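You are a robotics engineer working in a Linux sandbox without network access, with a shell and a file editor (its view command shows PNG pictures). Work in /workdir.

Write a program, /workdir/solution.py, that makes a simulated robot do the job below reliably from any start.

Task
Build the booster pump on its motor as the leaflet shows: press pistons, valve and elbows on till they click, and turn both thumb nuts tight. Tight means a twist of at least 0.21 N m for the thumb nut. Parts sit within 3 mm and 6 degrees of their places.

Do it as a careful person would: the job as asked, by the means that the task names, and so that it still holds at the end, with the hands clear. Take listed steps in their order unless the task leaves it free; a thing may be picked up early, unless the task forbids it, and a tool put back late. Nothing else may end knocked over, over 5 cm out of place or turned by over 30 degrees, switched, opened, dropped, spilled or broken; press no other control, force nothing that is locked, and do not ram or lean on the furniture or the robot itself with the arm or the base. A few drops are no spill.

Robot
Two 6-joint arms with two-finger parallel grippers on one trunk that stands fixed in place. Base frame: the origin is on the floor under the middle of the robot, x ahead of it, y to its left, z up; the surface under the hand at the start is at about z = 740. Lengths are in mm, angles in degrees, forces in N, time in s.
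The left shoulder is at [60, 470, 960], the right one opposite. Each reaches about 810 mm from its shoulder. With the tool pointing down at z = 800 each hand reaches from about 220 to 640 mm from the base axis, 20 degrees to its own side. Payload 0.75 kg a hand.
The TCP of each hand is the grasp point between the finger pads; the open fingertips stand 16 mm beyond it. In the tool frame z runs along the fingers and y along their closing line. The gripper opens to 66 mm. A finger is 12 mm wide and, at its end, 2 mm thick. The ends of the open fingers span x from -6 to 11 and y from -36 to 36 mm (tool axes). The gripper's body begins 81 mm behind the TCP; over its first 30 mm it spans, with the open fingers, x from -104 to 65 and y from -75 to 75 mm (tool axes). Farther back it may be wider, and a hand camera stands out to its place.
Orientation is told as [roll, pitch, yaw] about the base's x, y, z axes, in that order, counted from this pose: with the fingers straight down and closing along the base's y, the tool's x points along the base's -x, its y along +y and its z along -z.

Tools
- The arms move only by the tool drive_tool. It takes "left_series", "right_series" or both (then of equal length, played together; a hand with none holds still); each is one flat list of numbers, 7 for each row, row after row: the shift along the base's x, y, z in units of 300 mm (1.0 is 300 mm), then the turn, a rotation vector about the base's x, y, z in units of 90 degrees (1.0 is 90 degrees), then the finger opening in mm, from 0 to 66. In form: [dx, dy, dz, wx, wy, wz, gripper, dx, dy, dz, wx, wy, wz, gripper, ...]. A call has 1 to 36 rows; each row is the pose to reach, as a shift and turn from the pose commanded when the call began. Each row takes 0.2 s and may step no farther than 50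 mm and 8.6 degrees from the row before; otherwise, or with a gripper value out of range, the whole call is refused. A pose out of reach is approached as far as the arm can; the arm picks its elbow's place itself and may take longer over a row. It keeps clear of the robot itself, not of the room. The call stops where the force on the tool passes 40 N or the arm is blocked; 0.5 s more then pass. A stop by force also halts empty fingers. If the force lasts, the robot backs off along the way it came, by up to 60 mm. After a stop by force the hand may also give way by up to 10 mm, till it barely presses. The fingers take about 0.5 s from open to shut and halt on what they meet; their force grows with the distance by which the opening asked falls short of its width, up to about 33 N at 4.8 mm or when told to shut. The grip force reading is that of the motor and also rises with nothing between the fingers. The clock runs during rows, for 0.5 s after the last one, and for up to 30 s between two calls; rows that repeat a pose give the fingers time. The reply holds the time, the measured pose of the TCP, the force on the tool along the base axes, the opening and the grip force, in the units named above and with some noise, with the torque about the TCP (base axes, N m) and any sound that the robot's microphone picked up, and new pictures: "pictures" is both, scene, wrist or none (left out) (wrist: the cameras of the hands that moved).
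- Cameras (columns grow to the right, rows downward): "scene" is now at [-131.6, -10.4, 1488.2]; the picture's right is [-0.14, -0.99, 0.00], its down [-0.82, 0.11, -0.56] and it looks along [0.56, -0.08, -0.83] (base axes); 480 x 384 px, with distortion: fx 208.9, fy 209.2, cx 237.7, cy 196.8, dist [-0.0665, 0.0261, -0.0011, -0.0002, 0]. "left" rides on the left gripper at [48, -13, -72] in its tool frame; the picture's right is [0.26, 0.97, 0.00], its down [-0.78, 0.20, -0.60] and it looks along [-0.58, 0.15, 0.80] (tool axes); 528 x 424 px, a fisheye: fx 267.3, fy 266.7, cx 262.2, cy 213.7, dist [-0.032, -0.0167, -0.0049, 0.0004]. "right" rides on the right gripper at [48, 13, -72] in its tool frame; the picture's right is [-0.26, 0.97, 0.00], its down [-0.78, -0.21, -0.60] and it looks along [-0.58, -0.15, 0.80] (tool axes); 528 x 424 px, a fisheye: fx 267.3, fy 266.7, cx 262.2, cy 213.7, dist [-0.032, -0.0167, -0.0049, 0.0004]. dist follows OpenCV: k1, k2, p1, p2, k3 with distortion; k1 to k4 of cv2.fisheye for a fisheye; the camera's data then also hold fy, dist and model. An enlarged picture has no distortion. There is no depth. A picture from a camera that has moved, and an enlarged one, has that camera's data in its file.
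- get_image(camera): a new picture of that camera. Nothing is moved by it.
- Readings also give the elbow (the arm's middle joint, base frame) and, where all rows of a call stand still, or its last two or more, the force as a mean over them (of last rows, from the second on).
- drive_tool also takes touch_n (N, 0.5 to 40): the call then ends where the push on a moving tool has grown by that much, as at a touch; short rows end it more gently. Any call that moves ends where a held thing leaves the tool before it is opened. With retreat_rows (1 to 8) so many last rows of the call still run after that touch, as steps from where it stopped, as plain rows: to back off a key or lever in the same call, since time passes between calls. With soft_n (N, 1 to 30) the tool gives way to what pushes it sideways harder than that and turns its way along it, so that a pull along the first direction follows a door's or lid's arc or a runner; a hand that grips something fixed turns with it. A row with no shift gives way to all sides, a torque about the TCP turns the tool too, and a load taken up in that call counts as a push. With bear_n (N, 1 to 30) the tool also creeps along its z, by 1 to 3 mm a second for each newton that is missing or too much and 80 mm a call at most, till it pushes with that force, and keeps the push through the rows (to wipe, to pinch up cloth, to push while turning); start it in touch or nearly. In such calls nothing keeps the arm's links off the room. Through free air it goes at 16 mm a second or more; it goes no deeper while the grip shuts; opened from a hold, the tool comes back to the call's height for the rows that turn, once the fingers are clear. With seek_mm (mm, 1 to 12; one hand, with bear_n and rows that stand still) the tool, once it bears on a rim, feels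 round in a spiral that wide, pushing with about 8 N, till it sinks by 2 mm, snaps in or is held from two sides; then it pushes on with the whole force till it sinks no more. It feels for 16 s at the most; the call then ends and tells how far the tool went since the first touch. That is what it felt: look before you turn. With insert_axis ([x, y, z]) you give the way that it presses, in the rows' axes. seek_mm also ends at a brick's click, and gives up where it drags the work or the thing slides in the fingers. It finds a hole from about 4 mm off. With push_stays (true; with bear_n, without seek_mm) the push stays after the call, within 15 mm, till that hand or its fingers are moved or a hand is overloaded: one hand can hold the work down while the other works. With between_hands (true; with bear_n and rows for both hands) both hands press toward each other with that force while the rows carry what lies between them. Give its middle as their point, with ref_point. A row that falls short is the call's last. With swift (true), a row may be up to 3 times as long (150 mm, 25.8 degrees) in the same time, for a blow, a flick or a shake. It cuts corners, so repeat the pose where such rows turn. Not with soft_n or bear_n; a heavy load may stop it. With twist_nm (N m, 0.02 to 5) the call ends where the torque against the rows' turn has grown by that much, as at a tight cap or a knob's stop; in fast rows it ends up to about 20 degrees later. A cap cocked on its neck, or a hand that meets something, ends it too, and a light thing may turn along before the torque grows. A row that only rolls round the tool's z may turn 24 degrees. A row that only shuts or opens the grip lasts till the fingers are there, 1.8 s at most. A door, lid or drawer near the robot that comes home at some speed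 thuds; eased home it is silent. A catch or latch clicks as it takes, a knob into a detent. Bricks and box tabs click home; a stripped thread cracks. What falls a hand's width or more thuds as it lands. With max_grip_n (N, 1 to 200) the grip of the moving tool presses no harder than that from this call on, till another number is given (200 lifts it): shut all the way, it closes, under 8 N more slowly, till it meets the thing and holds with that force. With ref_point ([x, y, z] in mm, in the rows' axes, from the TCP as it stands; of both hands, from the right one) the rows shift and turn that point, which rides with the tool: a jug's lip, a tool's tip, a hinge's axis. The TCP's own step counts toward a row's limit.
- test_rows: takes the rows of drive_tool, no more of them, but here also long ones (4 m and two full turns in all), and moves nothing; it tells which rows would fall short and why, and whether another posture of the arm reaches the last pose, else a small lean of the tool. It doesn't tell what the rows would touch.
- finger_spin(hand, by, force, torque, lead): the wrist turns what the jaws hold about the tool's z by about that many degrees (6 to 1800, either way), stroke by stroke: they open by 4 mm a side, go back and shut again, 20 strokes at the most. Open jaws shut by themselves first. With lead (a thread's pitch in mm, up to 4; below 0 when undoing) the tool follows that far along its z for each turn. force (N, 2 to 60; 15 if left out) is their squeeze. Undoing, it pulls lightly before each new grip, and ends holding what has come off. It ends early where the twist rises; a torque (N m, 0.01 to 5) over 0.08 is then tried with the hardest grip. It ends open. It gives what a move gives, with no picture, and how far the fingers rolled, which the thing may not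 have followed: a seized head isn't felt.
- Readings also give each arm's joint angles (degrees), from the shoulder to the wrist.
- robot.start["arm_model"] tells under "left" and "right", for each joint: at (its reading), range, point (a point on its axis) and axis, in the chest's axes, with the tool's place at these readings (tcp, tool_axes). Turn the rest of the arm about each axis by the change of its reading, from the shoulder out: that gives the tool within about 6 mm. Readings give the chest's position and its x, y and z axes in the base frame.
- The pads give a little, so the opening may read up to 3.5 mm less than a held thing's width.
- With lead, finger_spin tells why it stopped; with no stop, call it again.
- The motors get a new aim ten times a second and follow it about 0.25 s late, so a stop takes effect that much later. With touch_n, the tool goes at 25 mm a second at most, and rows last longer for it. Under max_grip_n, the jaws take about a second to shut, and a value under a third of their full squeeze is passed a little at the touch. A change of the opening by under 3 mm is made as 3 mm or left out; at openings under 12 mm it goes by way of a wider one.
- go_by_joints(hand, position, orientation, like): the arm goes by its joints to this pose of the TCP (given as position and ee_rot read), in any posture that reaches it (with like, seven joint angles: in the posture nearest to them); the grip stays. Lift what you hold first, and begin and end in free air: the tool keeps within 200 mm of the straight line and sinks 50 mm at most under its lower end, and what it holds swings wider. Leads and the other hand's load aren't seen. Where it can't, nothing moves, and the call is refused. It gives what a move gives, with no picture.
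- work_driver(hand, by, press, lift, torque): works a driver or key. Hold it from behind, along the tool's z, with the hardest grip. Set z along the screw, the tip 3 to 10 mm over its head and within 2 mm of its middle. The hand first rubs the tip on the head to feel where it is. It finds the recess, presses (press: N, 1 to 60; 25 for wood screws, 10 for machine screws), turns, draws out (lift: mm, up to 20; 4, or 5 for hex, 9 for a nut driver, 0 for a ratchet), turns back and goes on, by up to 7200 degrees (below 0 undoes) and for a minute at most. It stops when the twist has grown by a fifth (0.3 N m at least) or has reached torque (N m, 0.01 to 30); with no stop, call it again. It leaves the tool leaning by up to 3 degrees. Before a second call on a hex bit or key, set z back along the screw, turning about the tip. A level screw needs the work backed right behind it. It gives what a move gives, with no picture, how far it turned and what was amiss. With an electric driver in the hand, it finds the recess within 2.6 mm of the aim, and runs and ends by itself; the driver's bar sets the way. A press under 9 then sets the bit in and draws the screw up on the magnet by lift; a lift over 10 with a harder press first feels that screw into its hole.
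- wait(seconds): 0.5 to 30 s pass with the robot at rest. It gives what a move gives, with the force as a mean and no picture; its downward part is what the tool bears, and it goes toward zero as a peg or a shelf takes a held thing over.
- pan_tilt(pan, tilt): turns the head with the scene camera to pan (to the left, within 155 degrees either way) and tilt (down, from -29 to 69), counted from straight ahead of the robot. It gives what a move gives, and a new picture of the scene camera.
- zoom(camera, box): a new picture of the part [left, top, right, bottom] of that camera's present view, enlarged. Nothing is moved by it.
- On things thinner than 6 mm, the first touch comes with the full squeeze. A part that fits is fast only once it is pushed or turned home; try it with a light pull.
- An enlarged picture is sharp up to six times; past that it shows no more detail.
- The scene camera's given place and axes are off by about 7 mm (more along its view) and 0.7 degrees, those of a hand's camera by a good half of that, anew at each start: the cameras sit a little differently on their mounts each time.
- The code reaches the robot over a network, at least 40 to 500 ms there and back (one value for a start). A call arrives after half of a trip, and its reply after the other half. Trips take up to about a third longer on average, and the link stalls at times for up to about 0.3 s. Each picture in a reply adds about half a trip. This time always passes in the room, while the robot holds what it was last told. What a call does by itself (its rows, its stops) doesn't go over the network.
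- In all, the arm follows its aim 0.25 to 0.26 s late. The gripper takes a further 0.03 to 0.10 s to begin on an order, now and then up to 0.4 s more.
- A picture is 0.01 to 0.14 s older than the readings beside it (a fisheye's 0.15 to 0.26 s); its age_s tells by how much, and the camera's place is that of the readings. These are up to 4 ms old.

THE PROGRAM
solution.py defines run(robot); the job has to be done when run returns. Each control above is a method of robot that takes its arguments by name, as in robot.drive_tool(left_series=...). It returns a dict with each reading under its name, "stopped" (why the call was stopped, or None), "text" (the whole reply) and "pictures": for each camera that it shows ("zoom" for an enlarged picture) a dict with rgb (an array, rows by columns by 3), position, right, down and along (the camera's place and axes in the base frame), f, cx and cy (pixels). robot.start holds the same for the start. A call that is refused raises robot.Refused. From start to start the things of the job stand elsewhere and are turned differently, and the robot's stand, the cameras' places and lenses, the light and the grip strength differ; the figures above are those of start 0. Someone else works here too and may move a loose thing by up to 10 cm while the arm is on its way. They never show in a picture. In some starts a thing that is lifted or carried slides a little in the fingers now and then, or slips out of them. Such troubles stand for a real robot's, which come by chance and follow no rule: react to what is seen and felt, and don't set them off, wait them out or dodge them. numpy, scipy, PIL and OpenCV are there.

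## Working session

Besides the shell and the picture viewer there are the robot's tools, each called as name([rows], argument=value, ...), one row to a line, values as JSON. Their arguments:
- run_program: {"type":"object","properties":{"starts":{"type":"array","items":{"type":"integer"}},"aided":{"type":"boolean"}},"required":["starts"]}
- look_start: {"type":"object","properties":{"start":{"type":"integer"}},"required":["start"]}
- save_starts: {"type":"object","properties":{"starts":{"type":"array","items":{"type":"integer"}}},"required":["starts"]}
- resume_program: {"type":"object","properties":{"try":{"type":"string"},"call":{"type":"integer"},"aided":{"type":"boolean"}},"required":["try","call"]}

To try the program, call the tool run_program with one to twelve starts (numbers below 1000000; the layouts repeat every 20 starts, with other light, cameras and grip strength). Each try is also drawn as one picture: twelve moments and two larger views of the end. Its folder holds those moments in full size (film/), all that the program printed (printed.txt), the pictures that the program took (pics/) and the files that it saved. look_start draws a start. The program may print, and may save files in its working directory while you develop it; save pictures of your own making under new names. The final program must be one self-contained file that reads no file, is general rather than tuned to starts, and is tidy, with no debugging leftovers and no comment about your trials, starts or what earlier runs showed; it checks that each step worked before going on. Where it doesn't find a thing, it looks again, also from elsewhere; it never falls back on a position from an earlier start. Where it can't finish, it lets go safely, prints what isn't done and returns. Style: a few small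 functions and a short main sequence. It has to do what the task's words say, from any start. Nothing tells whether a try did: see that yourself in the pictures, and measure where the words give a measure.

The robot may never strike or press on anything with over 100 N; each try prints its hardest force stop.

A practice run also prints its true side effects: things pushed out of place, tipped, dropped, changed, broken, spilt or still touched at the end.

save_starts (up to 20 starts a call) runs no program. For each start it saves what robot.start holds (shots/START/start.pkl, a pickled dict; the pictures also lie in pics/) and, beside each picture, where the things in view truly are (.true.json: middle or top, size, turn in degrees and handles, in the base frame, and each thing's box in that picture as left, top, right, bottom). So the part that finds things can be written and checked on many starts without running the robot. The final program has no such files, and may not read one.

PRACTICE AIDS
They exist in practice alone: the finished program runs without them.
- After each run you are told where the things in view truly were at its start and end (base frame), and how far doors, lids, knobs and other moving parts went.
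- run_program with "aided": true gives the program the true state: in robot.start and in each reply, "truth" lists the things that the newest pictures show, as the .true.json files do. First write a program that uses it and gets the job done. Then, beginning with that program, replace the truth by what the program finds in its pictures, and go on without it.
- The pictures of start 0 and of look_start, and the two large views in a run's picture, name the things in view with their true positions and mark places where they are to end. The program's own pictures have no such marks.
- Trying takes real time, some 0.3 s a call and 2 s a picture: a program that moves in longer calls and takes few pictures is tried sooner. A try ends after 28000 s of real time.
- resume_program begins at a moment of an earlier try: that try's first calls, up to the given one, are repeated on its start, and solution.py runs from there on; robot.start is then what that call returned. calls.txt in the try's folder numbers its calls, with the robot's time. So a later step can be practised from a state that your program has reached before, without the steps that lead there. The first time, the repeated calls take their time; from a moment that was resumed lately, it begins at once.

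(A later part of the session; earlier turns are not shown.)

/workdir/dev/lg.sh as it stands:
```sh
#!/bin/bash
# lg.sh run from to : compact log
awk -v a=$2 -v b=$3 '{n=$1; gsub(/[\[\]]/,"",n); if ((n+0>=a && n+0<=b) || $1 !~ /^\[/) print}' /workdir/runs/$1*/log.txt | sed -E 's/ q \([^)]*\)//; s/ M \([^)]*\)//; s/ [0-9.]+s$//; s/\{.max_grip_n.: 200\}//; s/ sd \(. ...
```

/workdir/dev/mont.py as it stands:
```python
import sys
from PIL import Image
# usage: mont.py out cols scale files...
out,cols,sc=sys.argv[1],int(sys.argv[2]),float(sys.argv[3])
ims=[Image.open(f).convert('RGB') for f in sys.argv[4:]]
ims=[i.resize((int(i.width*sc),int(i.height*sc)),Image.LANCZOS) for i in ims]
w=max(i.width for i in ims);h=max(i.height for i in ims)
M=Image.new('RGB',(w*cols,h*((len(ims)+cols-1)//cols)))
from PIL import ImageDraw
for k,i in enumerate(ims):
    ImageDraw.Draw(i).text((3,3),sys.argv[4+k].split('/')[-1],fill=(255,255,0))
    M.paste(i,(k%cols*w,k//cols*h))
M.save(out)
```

```bash
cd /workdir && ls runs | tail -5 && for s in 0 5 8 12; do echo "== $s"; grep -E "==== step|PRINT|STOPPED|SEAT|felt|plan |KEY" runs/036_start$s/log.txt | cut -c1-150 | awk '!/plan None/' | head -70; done
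```

```text
035_start0
036_start0
036_start12
036_start5
036_start8
== 0
[28] ==== step 0 cam bearing t89
[28] plan right cam bearing 4.7 lean 35 heading -90
[61] felt True
[63] SEAT cam bearing (-0.2 0.3 0.5 0.2 -0.2 -3.8)
[63] ==== step 1 wobble plate t140
[63] plan right wobble plate 3.0 lean 15 heading -60
[92] felt True
[94] SEAT wobble plate (0.3 0.2 -0.1 0.0 0.2 0.0)
[94] ==== step 2 drive housing t186
[94] plan left drive housing 3.1 lean 10 heading 180
[136] felt True
[138] SEAT drive housing (0.5 0.1 0.5 -0.0 0.1 -0.1)
[138] ==== step 3 diaphragm t257
[138] plan left diaphragm 4.4 lean 10 heading 0
[182] felt True
[184] SEAT diaphragm (-0.7 -0.1 0.0 -0.3 -0.0 -0.5)
[184] ==== step 4 piston t318
[184] plan right piston 3.1 lean 15 heading 105
[220] KEY heard snap
[223] felt True
[225] SEAT piston (-0.3 -0.1 1.1 0.1 -0.1 2.0)
[225] ==== step 5 piston t377
[225] plan right piston 5.0 lean 30 heading -75
[258] KEY heard snap
[261] felt True
[263] SEAT piston (-0.5 -0.0 1.0 0.1 0.0 -3.1)
[263] ==== step 6 piston t436
[263] plan right piston 3.0 lean 15 heading -0
[293] KEY heard snap
[296] felt True
[298] SEAT piston (0.9 -0.1 0.7 0.1 -0.2 -0.3)
[298] ==== step 7 piston t486
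[298] plan right piston 8.6 lean 15 heading 105
[335] KEY heard snap
[338] felt True
[340] SEAT piston (0.3 0.5 1.0 0.2 -0.3 -0.0)
[340] ==== step 8 valve plate t545
[340] plan left valve plate 2.2 lean 10 heading 173
[381] felt True
[383] SEAT valve plate (-0.6 0.1 0.8 -0.1 0.1 -0.4)
[383] ==== step 9 outlet valve t607
[383] plan right outlet valve 2.1 lean 15 heading -0
[399] PRINT The outlet valve is hard to see in the fingers.
[409] PRINT The outlet valve is hard to see in the fingers.
[434] PRINT The outlet valve is hard to see in the fingers.
[439] PRINT The outlet valve is hard to see in the fingers.
[458] PRINT The outlet valve is hard to see in the fingers.
[464] PRINT The outlet valve is hard to see in the fingers.
[488] PRINT The outlet valve is hard to see in the fingers.
[502] KEY right hand out of reach, approached as far as the arm can row 11 (row 11: joint 5 at its end (1 is at the shoulder); short by 7.0 mm and 4.0
[513] felt False
[515] SEAT outlet valve None
[516] KEY right hand out of reach, approached as far as the arm can row 4 (row 4: joint 5 at its end (1 is at the shoulder); short by 12.0 mm and 0.0 
[516] PRINT Trouble: the right arm was stopped.
[518] KEY right hand out of reach, approached as far as the arm can row 1 (row 1: joint 5 at its end (1 is at the shoulder); short by 8.0 mm and 0.0 d
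[518] PRINT Trouble: the right arm was stopped.
[520] KEY right hand out of reach, approached as far as the arm can row 1 (row 1: joint 5 at its end (1 is at the shoulder); short by 5.0 mm and 0.0 d
[520] PRINT Trouble: the right arm was stopped.
[522] KEY right hand out of reach, approached as far as the arm can row 1 (row 1: joint 5 at its end (1 is at the shoulder); short by 5.0 mm and 0.0 d
[522] PRINT Trouble: the right arm was stopped.
[524] KEY right hand out of reach, approached as far as the arm can row 2 (row 2: joint 5 at its end (1 is at the shoulder); short by 9.0 mm and 0.0 d
[524] PRINT Trouble: the right arm was stopped.
[526] KEY right hand out of reach, approached as far as the arm can row 1 (row 1: joint 5 at its end (1 is at the shoulder); short by 4.0 mm and 0.0 d
[526] PRINT Trouble: the right arm was stopped.
[528] KEY right hand out of reach, approached as far as the arm can row 1 (row 1: joint 5 at its end (1 is at the shoulder); short by 8.0 mm and 0.0 d
[528] PRINT Trouble: the right arm was stopped.
[530] KEY right hand out of reach, approached as far as the arm can row 1 (row 1: joint 5 at its end (1 is at the shoulder); short by 6.0 mm and 0.0 d
[530] PRINT Trouble: the right arm was stopped.
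[532] KEY right hand out of reach, approached as far as the arm can row 1 (row 1: joint 5 at its end (1 is at the shoulder); short by 5.0 mm and 0.0 d
[532] PRINT Trouble: the right arm was stopped.
== 5
[30] ==== step 0 cam bearing t81
[30] plan right cam bearing 4.3 lean 30 heading -45
[64] felt True
[66] SEAT cam bearing (0.5 -0.1 0.6 -0.3 -0.2 -0.2)
[66] ==== step 1 wobble plate t121
[66] plan right wobble plate 3.4 lean 30 heading -15
[100] felt True
[102] SEAT wobble plate (0.5 0.6 0.2 0.4 0.5 0.2)
[102] ==== step 2 drive housing t160
[102] plan left drive housing 6.4 lean 40 heading -159
[149] felt True
[151] SEAT drive housing (0.5 0.8 0.3 0.2 0.2 -0.0)
[151] ==== step 3 diaphragm t217
[151] plan left diaphragm 9.8 lean 40 heading -159
[190] felt True
[192] SEAT diaphragm (0.7 0.1 -0.1 0.3 0.2 0.5)
[192] ==== step 4 piston t262
[192] plan right piston 4.3 lean 30 heading -75
[226] KEY heard snap
[229] felt True
[231] SEAT piston (-0.5 -0.3 1.0 -0.1 -0.0 2.2)
[231] ==== step 5 piston t310
[231] plan right piston 5.0 lean 35 heading -75
[264] KEY heard snap
[267] felt True
[269] SEAT piston (-0.6 0.5 0.9 -0.1 0.1 0.6)
[269] ==== step 6 piston t353
[269] plan right piston 4.9 lean 35 heading -90
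[312] KEY heard snap
[315] felt True
[317] SEAT piston (0.4 -0.6 0.7 -0.1 -0.1 -0.7)
[317] ==== step 7 piston t405
[317] plan right piston 6.2 lean 30 heading -30
[350] KEY heard snap
[353] felt True
[355] SEAT piston (0.5 0.2 0.7 -0.2 -0.1 1.2)
[355] ==== step 8 valve plate t448
[355] plan left valve plate 7.0 lean 40 heading -159
[397] felt True
[399] SEAT valve plate (-0.1 0.2 0.7 0.2 0.0 1.0)
[399] ==== step 9 outlet valve t499
[399] plan right outlet valve 4.1 lean 30 heading -30
[412] PRINT The outlet valve is hard to see in the fingers.
[427] KEY heard snap
[431] felt True
[433] SEAT outlet valve (-0.2 0.0 0.3 -0.2 0.2 1.6)
[433] ==== step 10 head gasket t542
[433] plan left head gasket 5.7 lean 35 heading 21
[538] felt True
[540] SEAT head gasket (0.8 0.2 1.2 0.1 0.1 -0.2)
[540] ==== step 11 pump head t642
[540] plan right pump head 4.9 lean 35 heading -14
[580] felt True
[582] SEAT pump head (0.5 -0.5 1.3 0.1 0.4 -0.1)
[582] ==== step 12 thumb nut t690
[582] plan right thumb nut 2.7 lean 25 heading 77
[584] STOPPED stopped in row 13 (right hand): the force on the tool passed its limit at 46 N (the readings are from after the stop); the commanded pos
[584] PRINT Trouble: the right arm was stopped.
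[585] KEY heard thud
[586] plan right thumb nut 2.7 lean 25 heading 77
[600] PRINT Trouble: the motor is not where it was.
[678] plan right thumb nut 1.7 lean 25 heading 77
    felt = put_on(rig, arm, part, support, seat, entry)
[692] PRINT EXC ValueError('list.remove(x): x not in list')
== 8
[30] ==== step 0 cam bearing t84
[30] plan right cam bearing 1.3 lean 0 heading 45
[61] felt True
[63] SEAT cam bearing (0.5 0.2 0.7 -0.1 -0.3 -0.4)
[63] ==== step 1 wobble plate t121
[63] plan right wobble plate 1.3 lean 0 heading -75
[93] felt True
[95] SEAT wobble plate (-0.3 -0.0 0.0 0.3 0.0 0.2)
[95] ==== step 2 drive housing t161
[95] plan left drive housing 4.9 lean 30 heading 173
[146] felt True
[148] SEAT drive housing (0.3 -0.7 0.5 -0.1 0.2 0.1)
[148] ==== step 3 diaphragm t228
[148] plan left diaphragm 7.7 lean 30 heading 166
[184] felt True
[186] SEAT diaphragm (0.0 0.8 0.0 -0.4 -0.1 0.0)
[186] ==== step 4 piston t281
[186] plan right piston 2.4 lean 0 heading -0
[218] KEY heard snap
[221] felt True
[223] SEAT piston (-0.2 -0.3 0.9 0.0 -0.2 -0.5)
[223] ==== step 5 piston t327
[223] plan right piston 1.8 lean 0 heading 15
[258] KEY heard snap
[261] felt True
[263] SEAT piston (-0.2 0.4 0.9 0.0 -0.3 -0.6)
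[263] ==== step 6 piston t372
[263] plan right piston 1.9 lean 0 heading 60
[293] KEY heard snap
[296] felt True
[298] SEAT piston (0.4 -0.4 0.8 0.0 -0.4 -1.9)
[298] ==== step 7 piston t413
[298] plan right piston 4.4 lean 0 heading 15
[331] KEY heard snap
[334] felt True
[336] SEAT piston (0.4 0.3 0.8 -0.0 -0.3 1.3)
[336] ==== step 8 valve plate t457
[336] plan left valve plate 5.5 lean 35 heading 180
[376] felt True
[378] SEAT valve plate (-0.6 -0.7 0.8 -0.2 0.3 0.3)
[378] ==== step 9 outlet valve t516
[378] plan right outlet valve 1.4 lean 0 heading 15
[390] STOPPED stopped in row 4 (right hand): the held thing left the tool; the commanded pose is now the measured one
[390] PRINT Trouble: the outlet valve slipped out of the fingers.
[402] plan right outlet valve 1.4 lean 0 heading 15
[416] PRINT The outlet valve is hard to see in the fingers.
[425] PRINT The outlet valve is hard to see in the fingers.
[430] PRINT The outlet valve is hard to see in the fingers.
[446] felt False
[448] SEAT outlet valve None
[452] SEAT outlet valve None
[452] PRINT Trouble: the outlet valve is not on the pump.
[462] plan right outlet valve 1.4 lean 0 heading 15
[475] PRINT The outlet valve is hard to see in the fingers.
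[484] PRINT The outlet valve is hard to see in the fingers.
[489] PRINT The outlet valve is hard to see in the fingers.
[507] felt False
[509] SEAT outlet valve None
[513] SEAT outlet valve None
[513] PRINT Trouble: the outlet valve is not on the pump.
[523] plan right outlet valve 1.4 lean 0 heading 15
[536] PRINT The outlet valve is hard to see in the fingers.
[561] KEY heard snap
[564] felt True
[566] SEAT outlet valve (0.0 -0.0 0.3 -0.0 -0.2 0.1)
[566] ==== step 10 head gasket t746
[566] plan left head gasket 3.9 lean 25 heading -7
[607] felt True
[609] SEAT head gasket (0.5 0.7 1.1 -0.3 -0.0 -0.5)
[609] ==== step 11 pump head t797
== 12
[29] ==== step 0 cam bearing t86
[29] plan right cam bearing 1.9 lean 15 heading -0
[75] felt True
[77] SEAT cam bearing (0.5 0.1 0.7 -0.1 -0.3 0.1)
[77] ==== step 1 wobble plate t146
[77] plan right wobble plate 1.6 lean 15 heading -75
[116] felt True
[118] SEAT wobble plate (0.2 -0.4 0.3 -0.1 -0.2 -0.1)
[118] ==== step 2 drive housing t195
[118] plan left drive housing 0.6 lean 5 heading 180
[118] plan right drive housing 2.6 lean 25 heading 7
[118] plan left drive housing 1.6 lean 15 heading 173
[118] plan right drive housing 4.3 lean 35 heading 21
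[118] plan left drive housing 1.2 lean 10 heading 166
[118] plan right drive housing 2.2 lean 20 heading 7
[118] plan left drive housing 5.0 lean 20 heading 159
[118] plan left drive housing 1.0 lean 10 heading 180
[118] plan right drive housing 2.2 lean 20 heading 7
[118] plan left drive housing 0.7 lean 0 heading 180
[118] plan right drive housing 2.1 lean 20 heading 7
[118] plan left drive housing 0.4 lean 0 heading 180
[118] plan right drive housing 2.3 lean 20 heading 7
[118] plan left drive housing 1.0 lean 10 heading -173
[118] plan right drive housing 2.9 lean 20 heading 0
[118] plan left drive housing 0.6 lean 10 heading 180
[118] plan right drive housing 3.4 lean 25 heading -14
[118] plan left drive housing 0.8 lean 10 heading 180
[118] plan left drive housing 0.9 lean 10 heading 173
[118] plan right drive housing 6.4 lean 40 heading -159
[118] plan left drive housing 0.4 lean 0 heading 180
[141] plan right drive housing 2.3 lean 20 heading 7
[162] STOPPED stopped in row 4 (right hand): the arm was blocked (hand on the other arm); the commanded pose is now the measured one
[162] PRINT Trouble: the right arm was stopped.
[183] plan right drive housing 2.0 lean 20 heading 7
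[238] felt False
[240] SEAT drive housing None
[243] SEAT drive housing None
[243] PRINT Trouble: the drive housing is not on the pump.
[305] SEAT drive housing None
[307] SEAT drive housing None
[307] PRINT Trouble: the drive housing is not on the pump.
[369] SEAT drive housing None
[371] SEAT drive housing None
[371] PRINT Trouble: the drive housing is not on the pump.
[373] PRINT FAILED at step 2 drive housing
```

```bash
cd /workdir && dev/lg.sh 036_start0 383 412 170 | grep -v "^\[[0-9]*\]       " | head -60; echo; dev/lg.sh 036_start8 378 391 170 | grep -v "^\[[0-9]*\]       "; dev/lg.sh 036_start8 402 417 170 | grep -v "^\[[0-9]*\]       "
```

```text
[383]   fit p382 left  valve plate   ok  sh 0.93 me 0.93 n 276 d (-0.5 0.3 0.3 -0.2 0.3 -0.4)
[383]   fit p382 left  motor         ok  sh 0.85 me 0.84 n 265 d (0.1 -0.3 0.3 -0.1 0.1 -0.0)
[383]   fit p383 right valve plate   ok  sh 0.81 me 0.81 n 190 d (-0.1 -0.1 0.1 0.0 -0.2 0.1)
[383]   fit p383 right motor         ok  sh 0.71 me 0.70 n 351 d (0.2 -0.1 0.1 -0.0 -0.1 0.0)
[383] paint 0.74
[383] paint 0.95
[383] SEAT valve plate (-0.6 0.1 0.8 -0.1 0.1 -0.4)
[383] ==== checkpoint 9 real
[383] ==== step 9 outlet valve t607
[383] plan right outlet valve 2.1 lean 15 heading -0
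[384] L t612 Fingers to (404.1 16.6 944.9) err (-0.2 -1.2 2.2) rot (-0.2 0.1 -0.2) F (-1.6 3.3 -1.7) M 0.0 g 59.3 
[385] L t616 Fingers to (288.0 146.9 1024.8) err (0.6 -0.0 11.2) rot (-0.9 -0.5 -0.7) F (1.7 -2.4 0.9) M -0.02 g 59.3 
[385] -- pick
[386] R t620 Fingers to (348.7 -195.9 820.4) err (0.8 0.4 3.8) rot (0.4 -1.5 0.7) F (-0.2 1.0 1.8) M -0.07 g 21.7 
[387] R t621 Fingers to (348.7 -195.9 804.1) err (-0.7 -1.2 0.5) rot (-0.2 -0.1 -0.4) F (-1.1 -0.8 1.1) M 0.01 g 21.7 
[388]   fit p388 right outlet valve  ok  sh 0.82 me 0.82 n 130 d (0.4 0.3 0.4 -0.0 -0.1 -0.0)
[389] R t624 Fingers to (349.0 -195.7 768.0) err (0.2 -0.0 -0.1) rot (-0.1 0.0 -0.3) F (0.0 0.6 1.7) M -0.04 g 21.7 
[390]   fit p390 right outlet valve  ok  sh 0.79 me 0.79 n 125 d (-0.0 -0.3 -0.2 0.0 -0.1 0.0)
[390]   fit p390 right Fingers       ok  sh 0.88 me 0.88 n 117 d (0.1 -0.0 -0.1 -0.0 0.0 -0.0)
[391] R t625 Fingers to (349.0 -195.9 762.0) err (-0.2 0.6 0.8) rot (-0.0 0.3 0.2) F (0.3 0.8 1.3) M -0.08 g 21.7 
[392] R t627 Fingers to (349.0 -195.9 749.8) err (0.2 -1.3 -0.6) rot (0.0 -0.2 0.4) F (0.9 0.4 1.7) M -0.04 g 21.7 
[393] R t628 Fingers to (349.0 -195.9 748.8) err (-1.5 -1.3 -1.8) rot (0.0 0.2 0.1) F (-1.0 -1.7 1.2) M 0.06 g 21.7 
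[394] R t629 Fingers to (349.0 -195.9 748.8) err (-0.4 -0.9 -1.4) rot (0.1 -0.1 -0.2) F (1.0 0.7 -1.7) M -0.06 g 21.7 
[395] R t630 Fingers to (349.0 -195.9 748.8) err (0.5 0.1 -0.8) rot (0.3 -0.2 -0.2) F (0.1 -0.9 -2.8) M 0.02 g 21.7 
[396] R t632 tips (350.2 -194.3 749.0) F (0.1 -0.9 -2.0) M 0.04 g 6.8 
[397] R t634 outlet valve to (348.3 -195.9 789.0) err (-0.8 1.4 -0.4) rot (-0.1 0.2 0.2) F (-0.1 0.2 -2.9) M 0.05 g 9.5 
[398]   fit p398 right outlet valve  BAD sh 0.20 me 0.14 n 42 d (3.2 0.5 4.0 -0.8 1.1 -0.0)
[399]   fit p399 right outlet valve  BAD sh 0.16 me 0.16 n 47 d (2.9 -2.0 4.1 -0.1 3.1 0.0)
[399] PRINT The outlet valve is hard to see in the fingers.
[400]   fit p400 left  motor         ok  sh 0.75 me 0.74 n 410 d (0.4 0.1 0.3 -0.1 -0.0 0.0)
[400] -- thread_on
[401] R t638 outlet valve to (347.6 -194.4 822.1) err (-0.3 0.9 -0.3) rot (0.1 0.2 0.4) F (0.1 0.3 -1.4) M 0.03 g 9.5 
[402] R t642 outlet valve to (403.7 15.2 944.9) err (-0.2 -0.8 -1.5) rot (-0.1 0.9 -0.6) F (-4.4 -5.8 -1.0) M -0.03 g 9.5 
[403] R t643 outlet valve to (403.7 15.2 921.6) err (0.7 0.6 1.5) rot (-0.2 -0.1 0.2) F (2.5 4.1 1.4) M 0.02 g 9.5 
[404] R t645 outlet valve to (403.7 15.2 910.6) err (-1.1 -1.3 -7.7) rot (-0.3 0.0 0.2) F (4.3 5.2 0.8) M -0.03 g 9.5 
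[405] R t646 outlet valve to (403.7 15.2 910.6) err (0.1 2.0 0.7) rot (0.8 -0.5 0.1) F (0.8 1.1 -1.1) M 0.02 g 9.5 
[405] -- measure
[407]   fit p406 right outlet valve  BAD sh 0.16 me 0.11 n 114 d (-10.5 -0.6 -9.5 13.6 2.1 0.2)
[407]   fit p406 right valve plate   ok  sh 0.76 me 0.76 n 156 d (-0.0 0.0 0.1 0.0 -0.1 0.0)
[407]   fit p406 right motor         BAD sh 0.00 me 0.00 n 3 d (0.0 0.0 0.0 0.0 0.0 0.0)
[407]   fit p407 left  outlet valve  BAD sh 0.36 me 0.35 n 33 d (1.6 0.8 2.4 13.1 -1.3 0.8)
[407]   fit p407 left  valve plate   ok  sh 0.84 me 0.84 n 241 d (-0.0 -0.0 0.3 -0.1 0.0 -0.0)
[407]   fit p407 left  motor         ok  sh 0.83 me 0.82 n 155 d (0.2 0.1 -0.3 0.0 -0.0 -0.0)
[408]   fit p408 right outlet valve  BAD sh 0.21 me 0.17 n 93 d (-1.8 -1.2 -10.1 2.1 17.2 -0.3)
[409]   fit p409 right outlet valve  BAD sh 0.20 me 0.14 n 93 d (-7.8 -7.8 1.0 0.0 42.5 0.0)
[409] PRINT The outlet valve is hard to see in the fingers.
[410] R t651 outlet valve to (403.7 15.2 902.7) err (-0.5 -1.1 4.7) rot (0.3 -0.3 -0.0) F (-0.9 -1.5 -0.1) M 0.01 g 9.5 
[411] R t652 outlet valve to (403.7 15.2 902.7) err (-0.0 -0.4 2.6) rot (0.3 -0.3 -0.0) F (0.1 -1.2 0.9) M -0.03 g 9.5 
[411] -- measure

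[378]   fit p377 left  valve plate   ok  sh 0.89 me 0.89 n 253 d (-0.8 -0.3 0.2 -0.2 0.4 0.3)
[378]   fit p377 left  motor         ok  sh 0.84 me 0.84 n 262 d (0.4 0.3 0.2 0.0 0.0 0.1)
[378]   fit p378 right valve plate   ok  sh 0.90 me 0.90 n 124 d (-0.2 -0.2 -0.0 -0.1 -0.1 0.1)
[378]   fit p378 right motor         ok  sh 0.80 me 0.79 n 256 d (0.3 0.2 -0.1 0.0 -0.1 -0.0)
[378] paint 0.89
[378] paint 0.95
[378] SEAT valve plate (-0.6 -0.7 0.8 -0.2 0.3 0.3)
[378] ==== checkpoint 9 real
[378] ==== step 9 outlet valve t516
[378] plan right outlet valve 1.4 lean 0 heading 15
[379] L t520 Fingers to (393.6 -70.8 944.9) err (0.2 0.3 0.4) rot (0.2 0.3 -0.3) F (0.4 -1.8 -2.0) M -0.02 g 59.2 
[381] L t527 Fingers to (380.0 470.0 990.0) err (5.0 1.0 17.0) rot (-0.3 -1.1 -0.1) F (2.5 -0.1 0.3) M 0.02 g 59.2 
[381] -- pick
[382] R t530 Fingers to (346.3 -265.1 847.6) err (-1.9 -4.4 -2.1) rot (-0.7 -0.5 -0.1) F (-3.0 -1.6 -1.0) M 0.05 g 21.8 
[383] R t532 Fingers to (346.3 -265.1 802.9) err (0.5 1.0 0.6) rot (0.1 -0.1 -0.3) F (0.2 1.1 0.1) M 0.02 g 21.8 
[384]   fit p384 right outlet valve  ok  sh 0.93 me 0.93 n 137 d (0.2 0.1 0.2 -0.0 -0.1 -0.1)
[385] R t534 Fingers to (346.5 -265.0 766.7) err (0.5 -0.6 -0.3) rot (0.1 -0.0 0.1) F (-0.4 1.0 1.6) M 0.01 g 21.8 
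[386]   fit p386 right outlet valve  ok  sh 0.84 me 0.83 n 128 d (-0.8 -0.5 0.7 -0.0 -0.1 0.1)
[386]   fit p386 right Fingers       ok  sh 0.91 me 0.91 n 113 d (0.1 0.0 -0.1 -0.0 0.0 -0.0)
[387] R t535 Fingers to (346.3 -265.2 760.8) err (-0.2 -0.3 0.5) rot (0.1 0.0 -0.0) F (0.8 0.2 1.4) M 0.05 g 21.8 
[388] R t536 Fingers to (346.3 -265.2 748.6) err (-0.9 0.1 -0.2) rot (-0.2 -0.1 0.3) F (0.1 0.3 1.1) M -0.02 g 21.8 
[389] R t538 tips (344.8 -264.6 748.1) F (0.4 0.4 2.1) M 0.03 g 8.8 
[390] STOPPED stopped in row 4 (right hand): the held thing left the tool; the commanded pose is now the measured one
[390] TEXT stopped in row 4 (right hand): the held thing left the tool; the commanded pose is now the measured one
[390] PRINT Trouble: the outlet valve slipped out of the fingers.
[390] -- stand_back
[390] -- let_go
[391] R t540 outlet valve to (346.6 -265.1 789.1) err (-2.2 -1.6 -15.3) rot (-0.3 0.9 -0.4) F (-1.0 -1.4 -0.2) M 0.0 g 18.7 
[402]   fit p402 scene outlet valve  ok  sh 0.78 me 0.78 n 128 d (-2.2 1.2 3.5 0.0 -0.0 0.0)
[402] found scene outlet valve (344 -266 744) (0)
[402] plan right outlet valve 1.4 lean 0 heading 15
[403] L t556 Fingers to (285.9 72.2 1021.3) err (-2.0 0.5 -4.7) rot (0.5 0.7 -0.4) F (-0.8 2.5 -0.5) M 0.01 g 59.2 
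[403] -- pick
[404] R t560 Fingers to (343.5 -265.7 845.7) err (2.5 -2.7 3.3) rot (0.3 -0.3 -0.4) F (0.3 0.2 1.3) M 0.0 g 21.8 
[405] R t562 Fingers to (343.5 -265.7 803.3) err (-0.5 -0.3 -0.5) rot (0.0 0.0 -0.3) F (0.9 -0.3 1.3) M 0.01 g 21.8 
[406]   fit p406 right outlet valve  ok  sh 0.95 me 0.95 n 137 d (0.8 -0.3 0.1 -0.0 -0.1 0.1)
[407] R t563 Fingers to (344.3 -266.0 766.7) err (-0.7 0.3 0.0) rot (0.0 0.1 0.1) F (1.3 0.4 0.8) M -0.02 g 21.8 
[408]   fit p408 right outlet valve  ok  sh 0.87 me 0.86 n 127 d (-0.7 0.2 0.9 -0.0 -0.1 0.0)
[408]   fit p408 right Fingers       ok  sh 0.88 me 0.88 n 113 d (0.2 -0.0 -0.1 -0.0 0.0 -0.0)
[409] R t565 Fingers to (344.0 -265.9 761.1) err (0.4 -0.3 1.1) rot (-0.1 -0.1 0.1) F (0.6 0.8 1.3) M -0.03 g 21.8 
[410] R t566 Fingers to (344.0 -265.9 748.9) err (-1.1 0.2 0.7) rot (0.1 -0.1 0.2) F (0.8 0.0 2.7) M 0.0 g 21.8 
[411] R t567 Fingers to (344.0 -265.9 747.9) err (-1.0 -1.0 -0.5) rot (-0.2 -0.2 0.3) F (-0.2 -0.6 0.9) M -0.03 g 21.8 
[412] R t568 Fingers to (344.0 -265.9 747.9) err (-0.6 0.1 -0.9) rot (0.0 -0.3 -0.0) F (0.6 1.4 0.2) M 0.04 g 21.8 
[413] R t570 tips (343.9 -265.9 747.2) F (0.8 1.5 -0.8) M -0.01 g 7.3 
[414] R t571 outlet valve to (344.3 -265.8 789.4) err (0.5 -1.0 -3.2) rot (-0.1 0.4 -0.4) F (0.0 -0.3 -3.1) M 0.05 g 8.6 
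[415]   fit p415 right outlet valve  BAD sh 0.06 me 0.06 n 48 d (1.6 -0.3 0.8 0.1 0.6 0.0)
[416]   fit p416 right outlet valve  BAD sh 0.29 me 0.24 n 127 d (-9.6 0.2 -10.3 -10.5 -12.9 0.4)
[416] PRINT The outlet valve is hard to see in the fingers.
[417]   fit p417 left  motor         ok  sh 0.78 me 0.78 n 391 d (-0.0 -0.0 0.0 -0.0 -0.0 0.0)
[417] -- thread_on
```

```bash
cd /workdir && cat dev/j1.py; python3 dev/mont.py /tmp/m.png 4 0.66 runs/036_start0/fit_0390.jpg runs/036_start0/fit_0398.jpg runs/036_start8/fit_0415.jpg runs/036_start8/fit_0535.jpg runs/036_start5/fit_0411.jpg runs/036_start5/fit_0412.jpg $(ls runs/036_start5/fit_041[6-9].jpg runs/036_start5/fit_042*.jpg | head -2); dev/lg.sh 036_start5 405 431 170 | grep -v "^\[[0-9]*\]       " | grep -v "fit.*motor\|valve plate"; dev/lg.sh 036_start8 531 564 170 | grep -v "fit.*motor\|valve plate"
```

```text
from lib import *
def load(run):
    f=open(glob.glob(f'/workdir/runs/{run}*/replies.pkl')[0],'rb');L=[]
    while 1:
        try: L.append(pickle.load(f))
        except EOFError: return L
def rp(o,s): return pose(Rotation.from_euler('xyz',o[s+'_ee_rot'],degrees=True).as_matrix(),o[s+'_position'])@DOWN
def series(run,side):
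    L=load(run);lk=Linkage([60,470 if side=='left' else -470,960]);out=[]
    C=rp(L[0][2],side);C[:3,:3]=DOWN[:3,:3]
    for i,(n,kw,o) in enumerate(L):
        if side+'_position' not in o: continue
        rows=kw.get(side+'_series');path=[]
        if rows:
            for r in np.reshape(rows,(-1,7)):
                path.append(pose(Rotation.from_rotvec(r[3:6]*90,degrees=True).as_matrix()@C[:3,:3],C[:3,3]+r[:3]*300))
            C=path[-1]
        q=lk.inverse(rp(o,side));J=lk.jacobian(q);R=lk.forward(q)[:3,:3]
        tau=np.degrees((R@J[:3]).T@o[side+'_ft_force'])/1000+(R@J[3:]).T@o[side+'_torque']
        out.append(dict(i=i,t=o['clock'],q=q,c=lk.inverse(C),n=len(path),tau=tau,name=n))
    return out
if __name__=='__main__':
    S=series('009',sys.argv[1])
    for a,b in zip(S,S[1:]):
        if int(sys.argv[2])<=b['i']<=int(sys.argv[3]):
            print(b['i'],f"{b['t']-a['t']:.1f} n{b['n']}",' | '.join(f"{b['c'][j]-a['c'][j]:5.2f} {b['q'][j]-a['q'][j]:5.2f} {b['c'][j]-b['q'][j]:5.2f} {b['tau'][j]:5.1f}" for j in (0,1,2,4)))
def zoompic(L,i):
    p=L[i][2]['pictures']['zoom'];return Picture(cv2.imdecode(p['rgb'],1),p['f'],p['cx'],p['cy'])
class _UU(pickle.Unpickler):
    def find_class(s,m,n): return globals()[n] if n in globals() and m not in('numpy','collections') and not m.startswith('numpy') else super().find_class(m,n)
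    def persistent_load(s,i):
        if i=='robot': return None
        if i[0]=='C': return globals()[i[1:]]
        k=next(k for k in KINDS if k.name==i[1:]);return k if i[0]=='K' else k.solids
def loadfits(run):
    f=open(glob.glob(f'/workdir/runs/{run}*/fits.pkl')[0],'rb');L=[]
    while 1:
        try: L.append(_UU(f).load())
        except EOFError: return L
def state(run,i): return _UU(open(glob.glob(f'/workdir/runs/{run}*/state_{i}.pkl')[0],'rb')).load()[0]
[405] R t513 Fingers to (473.1 -211.0 769.1) err (0.1 -0.5 -0.1) rot (0.1 -0.2 -0.4) F (-2.5 -2.8 1.0) M -0.06 g 21.4 
[406]   fit p406 right outlet valve  ok  sh 0.85 me 0.85 n 124 d (0.3 0.3 -0.3 -0.0 -0.0 -0.0)
[406]   fit p406 right Fingers       ok  sh 0.79 me 0.79 n 125 d (0.0 0.0 0.0 0.0 -0.0 0.0)
[407] R t514 Fingers to (473.2 -210.8 763.0) err (0.6 0.8 0.7) rot (0.2 -0.2 -0.0) F (-1.7 -2.0 1.4) M -0.07 g 21.4 
[408] R t515 Fingers to (473.2 -210.8 750.8) err (-0.5 0.4 -0.4) rot (-0.1 0.3 0.5) F (-2.4 -1.7 0.8) M -0.09 g 21.4 
[409] R t517 tips (473.4 -210.4 750.2) F (-2.1 -1.9 1.6) M -0.03 g 8.3 
[410] R t519 outlet valve to (470.9 -209.5 788.9) err (-1.2 -2.0 -6.8) rot (-0.5 0.5 -0.3) F (-0.2 0.7 -1.2) M 0.08 g 8.3 
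[411]   fit p411 right outlet valve  BAD sh 0.23 me 0.23 n 60 d (-0.2 -0.4 0.3 -0.2 0.4 0.0)
[412]   fit p412 right outlet valve  BAD sh 0.53 me 0.50 n 60 d (6.0 -1.0 -2.1 7.3 -21.9 -0.2)
[412] PRINT The outlet valve is hard to see in the fingers.
[413] -- thread_on
[414] R t521 outlet valve to (470.3 -211.6 819.4) err (-0.4 0.2 -0.5) rot (-0.1 0.3 0.0) F (-0.3 0.3 -2.4) M 0.09 g 8.3 
[415] R t526 outlet valve to (524.0 -0.1 944.9) err (-0.3 0.3 8.1) rot (0.9 0.0 0.7) F (-1.4 -0.9 0.6) M 0.01 g 8.3 
[416] R t528 outlet valve to (524.0 -0.1 922.0) err (0.8 0.8 3.4) rot (0.8 -0.2 0.1) F (0.8 1.4 2.1) M -0.02 g 8.3 
[417] R t529 outlet valve to (524.0 -0.1 911.0) err (1.0 0.1 -0.8) rot (-0.2 0.2 0.0) F (1.1 0.5 1.8) M -0.03 g 9.6 
[417] -- measure
[419]   fit p418 right outlet valve  ok  sh 0.64 me 0.63 n 66 d (1.4 3.1 -0.6 -0.1 -10.7 -0.3)
[419]   fit p419 left  outlet valve  ok  sh 0.51 me 0.50 n 45 d (-1.1 -1.1 1.1 0.1 -0.2 -0.0)
[420] R t532 outlet valve to (523.9 -0.1 903.0) err (-0.3 -2.2 -2.9) rot (-0.1 -0.0 -0.4) F (-4.6 -3.9 -0.8) M 0.03 g 11.8 
[420] -- measure
[422]   fit p421 right outlet valve  ok  sh 0.60 me 0.59 n 83 d (0.1 -0.0 -0.0 0.2 0.2 0.0)
[422]   fit p422 left  outlet valve  BAD sh 0.42 me 0.42 n 40 d (-0.5 -0.3 0.0 0.0 0.0 -0.0)
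[422] -- enter
[423] R t534 outlet valve to (523.8 -0.2 898.0) err (0.3 0.5 0.8) rot (-0.2 -0.1 -0.3) F (-1.9 -2.3 -0.5) M 0.01 g 11.8 
[424] R t534 outlet valve to (523.8 -0.2 896.3) err (0.1 0.7 -0.3) rot (-0.4 -0.0 -0.0) F (-1.6 -2.3 0.2) M -0.02 g 11.8 
[425] R t535 outlet valve to (523.8 -0.2 895.7) err (-0.4 -0.1 -4.3) rot (-0.7 0.2 0.0) F (1.1 2.0 1.8) M 0.0 g 11.8 
[425] -- slide
[426] R t536 outlet valve to (523.8 -0.2 888.3) err (0.4 0.6 3.4) rot (-0.1 0.3 -0.0) F (-0.6 -1.1 0.8) M -0.01 g 11.8 
[427] KEY heard snap
[427] R t537 outlet valve to (523.8 -0.2 885.3) err (0.3 0.7 6.6) rot (0.1 0.3 -0.3) F (-3.6 -4.4 0.0) M 0.01 g 11.8 
[428] R t538 outlet valve to (523.8 -0.2 882.3) err (0.7 0.7 9.9) rot (0.2 0.3 -0.4) F (-5.1 -5.3 0.9) M -0.02 g 12.2 
[428] -- press
[429] R t539 tips (526.1 2.0 896.3) F (2.5 0.9 3.7) M 0.03 g 12.2 
[429] -- let_go
[430] R t540 tips (525.0 3.8 895.0) F (2.3 3.4 1.7) M -0.01 g 16.6 
[431] R t542 Fingers to (525.0 3.8 925.0) err (-6.7 -6.0 -11.9) rot (-0.8 0.7 -0.0) F (4.3 5.9 0.3) M 0.0 g 16.0 
[431] felt True
[431] -- measure
  File "solution.py", line 1670, in run
    if not do_step(rig, *STEPS[i]): print('FAILED at step', i, STEPS[i][0].name); break
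           ~~~~~~~^^^^^^^^^^^^^^^^
  File "solution.py", line 1544, in do_step
    return persist(rig, mount, part, support, seat, entry) and (kind is not NUT or persist(rig, tighten, part))
           ~~~~~~~^^^^^^^^^^^^^^^^^^^^^^^^^^^^^^^^^^^^^^^^
  File "solution.py", line 1532, in persist
    action(rig, *arguments)
    ~~~~~~^^^^^^^^^^^^^^^^^
  File "solution.py", line 1411, in mount
    felt = put_on(rig, arm, part, support, seat, entry)
  File "solution.py", line 1589, in f
    r = orig(*a, **k)
  File "solution.py", line 1340, in put_on
    check_motor(rig, rig.other(arm))
    ~~~~~~~~~~~^^^^^^^^^^^^^^^^^^^^^
  File "solution.py", line 1285, in check_motor
    rig.lose(rig.motor, "is not where it was")
    ~~~~~~~~^^^^^^^^^^^^^^^^^^^^^^^^^^^^^^^^^^
  File "solution.py", line 909, in lose
    self.parts.remove(part)
    ~~~~~~~~~~~~~~~~~^^^^^^
ValueError: list.remove(x): x not in list

[531] R t708 Fingers to (344.4 -265.2 748.1) err (-1.1 -0.9 -0.2) rot (-0.2 0.2 0.2) F (0.2 -0.2 1.8) M 0.03 g 21.1 
[532] R t709 Fingers to (344.4 -265.2 748.1) err (-0.1 0.8 -0.7) rot (0.3 -0.1 -0.1) F (0.1 1.1 1.9) M 0.0 g 21.1 
[533] R t710 tips (344.7 -264.4 747.3) F (-0.6 0.5 3.4) M 0.02 g 9.0 
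[534] R t712 outlet valve to (344.7 -265.1 789.6) err (-1.5 -1.1 -3.6) rot (-0.3 0.4 0.1) F (0.2 0.0 -2.6) M 0.0 g 9.0 
[535]   fit p535 right outlet valve  BAD sh 0.36 me 0.35 n 56 d (-0.0 1.0 0.1 -0.6 0.6 0.0)
[536]   fit p536 right outlet valve  BAD sh 0.41 me 0.38 n 68 d (0.4 -2.3 1.8 -22.0 -8.8 -0.1)
[536] PRINT The outlet valve is hard to see in the fingers.
[537] L t717 Fingers to (285.9 72.3 1021.3) err (-1.2 -0.1 -2.4) rot (0.2 0.5 -0.4) F (-0.6 3.0 -0.4) M 0.05 g 59.2 
[538] -- thread_on
[539] R t720 outlet valve to (344.2 -265.7 845.9) err (0.0 0.0 -1.6) rot (-0.0 -0.0 0.1) F (-1.2 1.1 -2.2) M 0.02 g 9.0 
[540] R t723 outlet valve to (392.8 -71.4 944.9) err (1.4 0.3 2.1) rot (0.4 0.2 -0.6) F (-4.1 -4.8 -1.3) M 0.0 g 9.0 
[541] R t725 outlet valve to (392.8 -71.4 921.8) err (1.6 -0.2 1.7) rot (0.4 0.1 0.2) F (-0.6 -1.0 1.0) M -0.06 g 9.0 
[542] R t726 outlet valve to (392.8 -71.4 910.8) err (-0.1 -0.8 -1.3) rot (-0.1 -0.3 0.3) F (-0.6 -1.1 0.7) M 0.01 g 10.6 
[542] -- measure
[544]   fit p543 right outlet valve  ok  sh 0.70 me 0.69 n 68 d (-1.2 1.0 0.5 5.1 1.4 0.0)
[544]   fit p544 left  outlet valve  ok  sh 0.71 me 0.71 n 45 d (0.6 0.3 -0.2 -0.1 -0.5 0.1)
[545] R t729 outlet valve to (392.9 -71.4 902.8) err (-0.5 0.3 1.3) rot (0.2 -0.1 -0.1) F (0.0 -0.1 2.2) M -0.04 g 12.1 
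[545] -- measure
[547]   fit p546 right outlet valve  ok  sh 0.58 me 0.58 n 87 d (-0.1 -0.1 0.2 -0.3 -0.0 0.0)
[547]   fit p547 left  outlet valve  ok  sh 0.64 me 0.64 n 42 d (0.3 0.2 -0.0 -0.1 -0.2 -0.5)
[547] -- enter
[548] R t731 outlet valve to (392.9 -71.4 899.4) err (0.2 0.3 -1.6) rot (-0.7 -0.4 -0.6) F (-0.8 -2.0 0.8) M 0.0 g 12.1 
[549] R t732 outlet valve to (392.9 -71.4 895.3) err (1.2 1.5 2.3) rot (-0.5 -0.7 -0.1) F (0.2 0.4 1.5) M -0.02 g 12.1 
[550] R t732 outlet valve to (392.9 -71.4 897.2) err (-0.6 -0.7 -0.5) rot (-1.1 -0.1 0.3) F (-2.4 -2.6 1.3) M 0.01 g 12.1 
[551] R t733 outlet valve to (392.9 -71.4 896.4) err (-0.9 -0.5 -0.5) rot (-1.2 -0.1 0.3) F (-1.7 -2.2 0.7) M 0.02 g 12.1 
[552] R t734 outlet valve to (392.9 -71.4 895.6) err (-0.6 0.7 0.2) rot (-1.0 -0.3 0.1) F (-1.4 -0.9 0.6) M -0.02 g 12.1 
[553] R t735 outlet valve to (392.9 -71.4 895.5) err (0.2 0.7 0.1) rot (-0.9 -0.3 -0.0) F (1.0 0.6 0.6) M -0.03 g 12.1 
[554] R t736 outlet valve to (392.9 -71.4 893.1) err (0.8 0.9 2.1) rot (-0.8 -0.4 -0.1) F (-0.1 0.5 3.8) M -0.02 g 12.1 
[555] R t737 outlet valve to (392.9 -71.4 893.1) err (0.3 0.5 1.7) rot (-0.9 -0.3 -0.2) F (-1.4 -1.1 1.6) M 0.02 g 12.1 
[556] R t738 outlet valve to (392.9 -71.4 892.3) err (0.0 -0.2 0.1) rot (-1.2 -0.0 -0.0) F (-1.1 -0.5 2.8) M -0.02 g 12.1 
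[556] -- slide
[557] R t739 outlet valve to (392.9 -71.4 889.4) err (-0.0 -0.4 2.2) rot (-0.0 -0.2 -0.0) F (3.1 4.6 7.3) M -0.02 g 12.1 
[557] -- press
[558] R t740 tips (393.0 -72.3 894.6) F (-2.0 -1.5 2.6) M 0.02 g 12.1 
[559] R t740 tips (393.5 -71.8 894.0) F (0.1 0.0 11.0) M -0.01 g 12.1 
[560] R t741 tips (393.5 -71.8 894.0) F (-3.8 -5.4 10.4) M 0.0 g 12.1 
[561] KEY heard snap
[561] R t743 tips (393.5 -72.4 892.0) F (2.6 1.0 15.5) M 0.02 g 12.3 
[562] R t744 tips (393.3 -72.3 892.1) F (0.9 -0.6 0.9) M 0.01 g 12.3 
[562] -- let_go
[563] R t745 tips (393.7 -73.2 892.6) F (-0.4 0.0 0.3) M 0.03 g 16.3 
[564] R t746 Fingers to (393.7 -73.2 922.6) err (0.1 0.1 -6.5) rot (-0.6 0.7 0.1) F (-0.6 -1.9 -2.2) M 0.01 g 16.3 
[564] felt True
[564] -- measure
```

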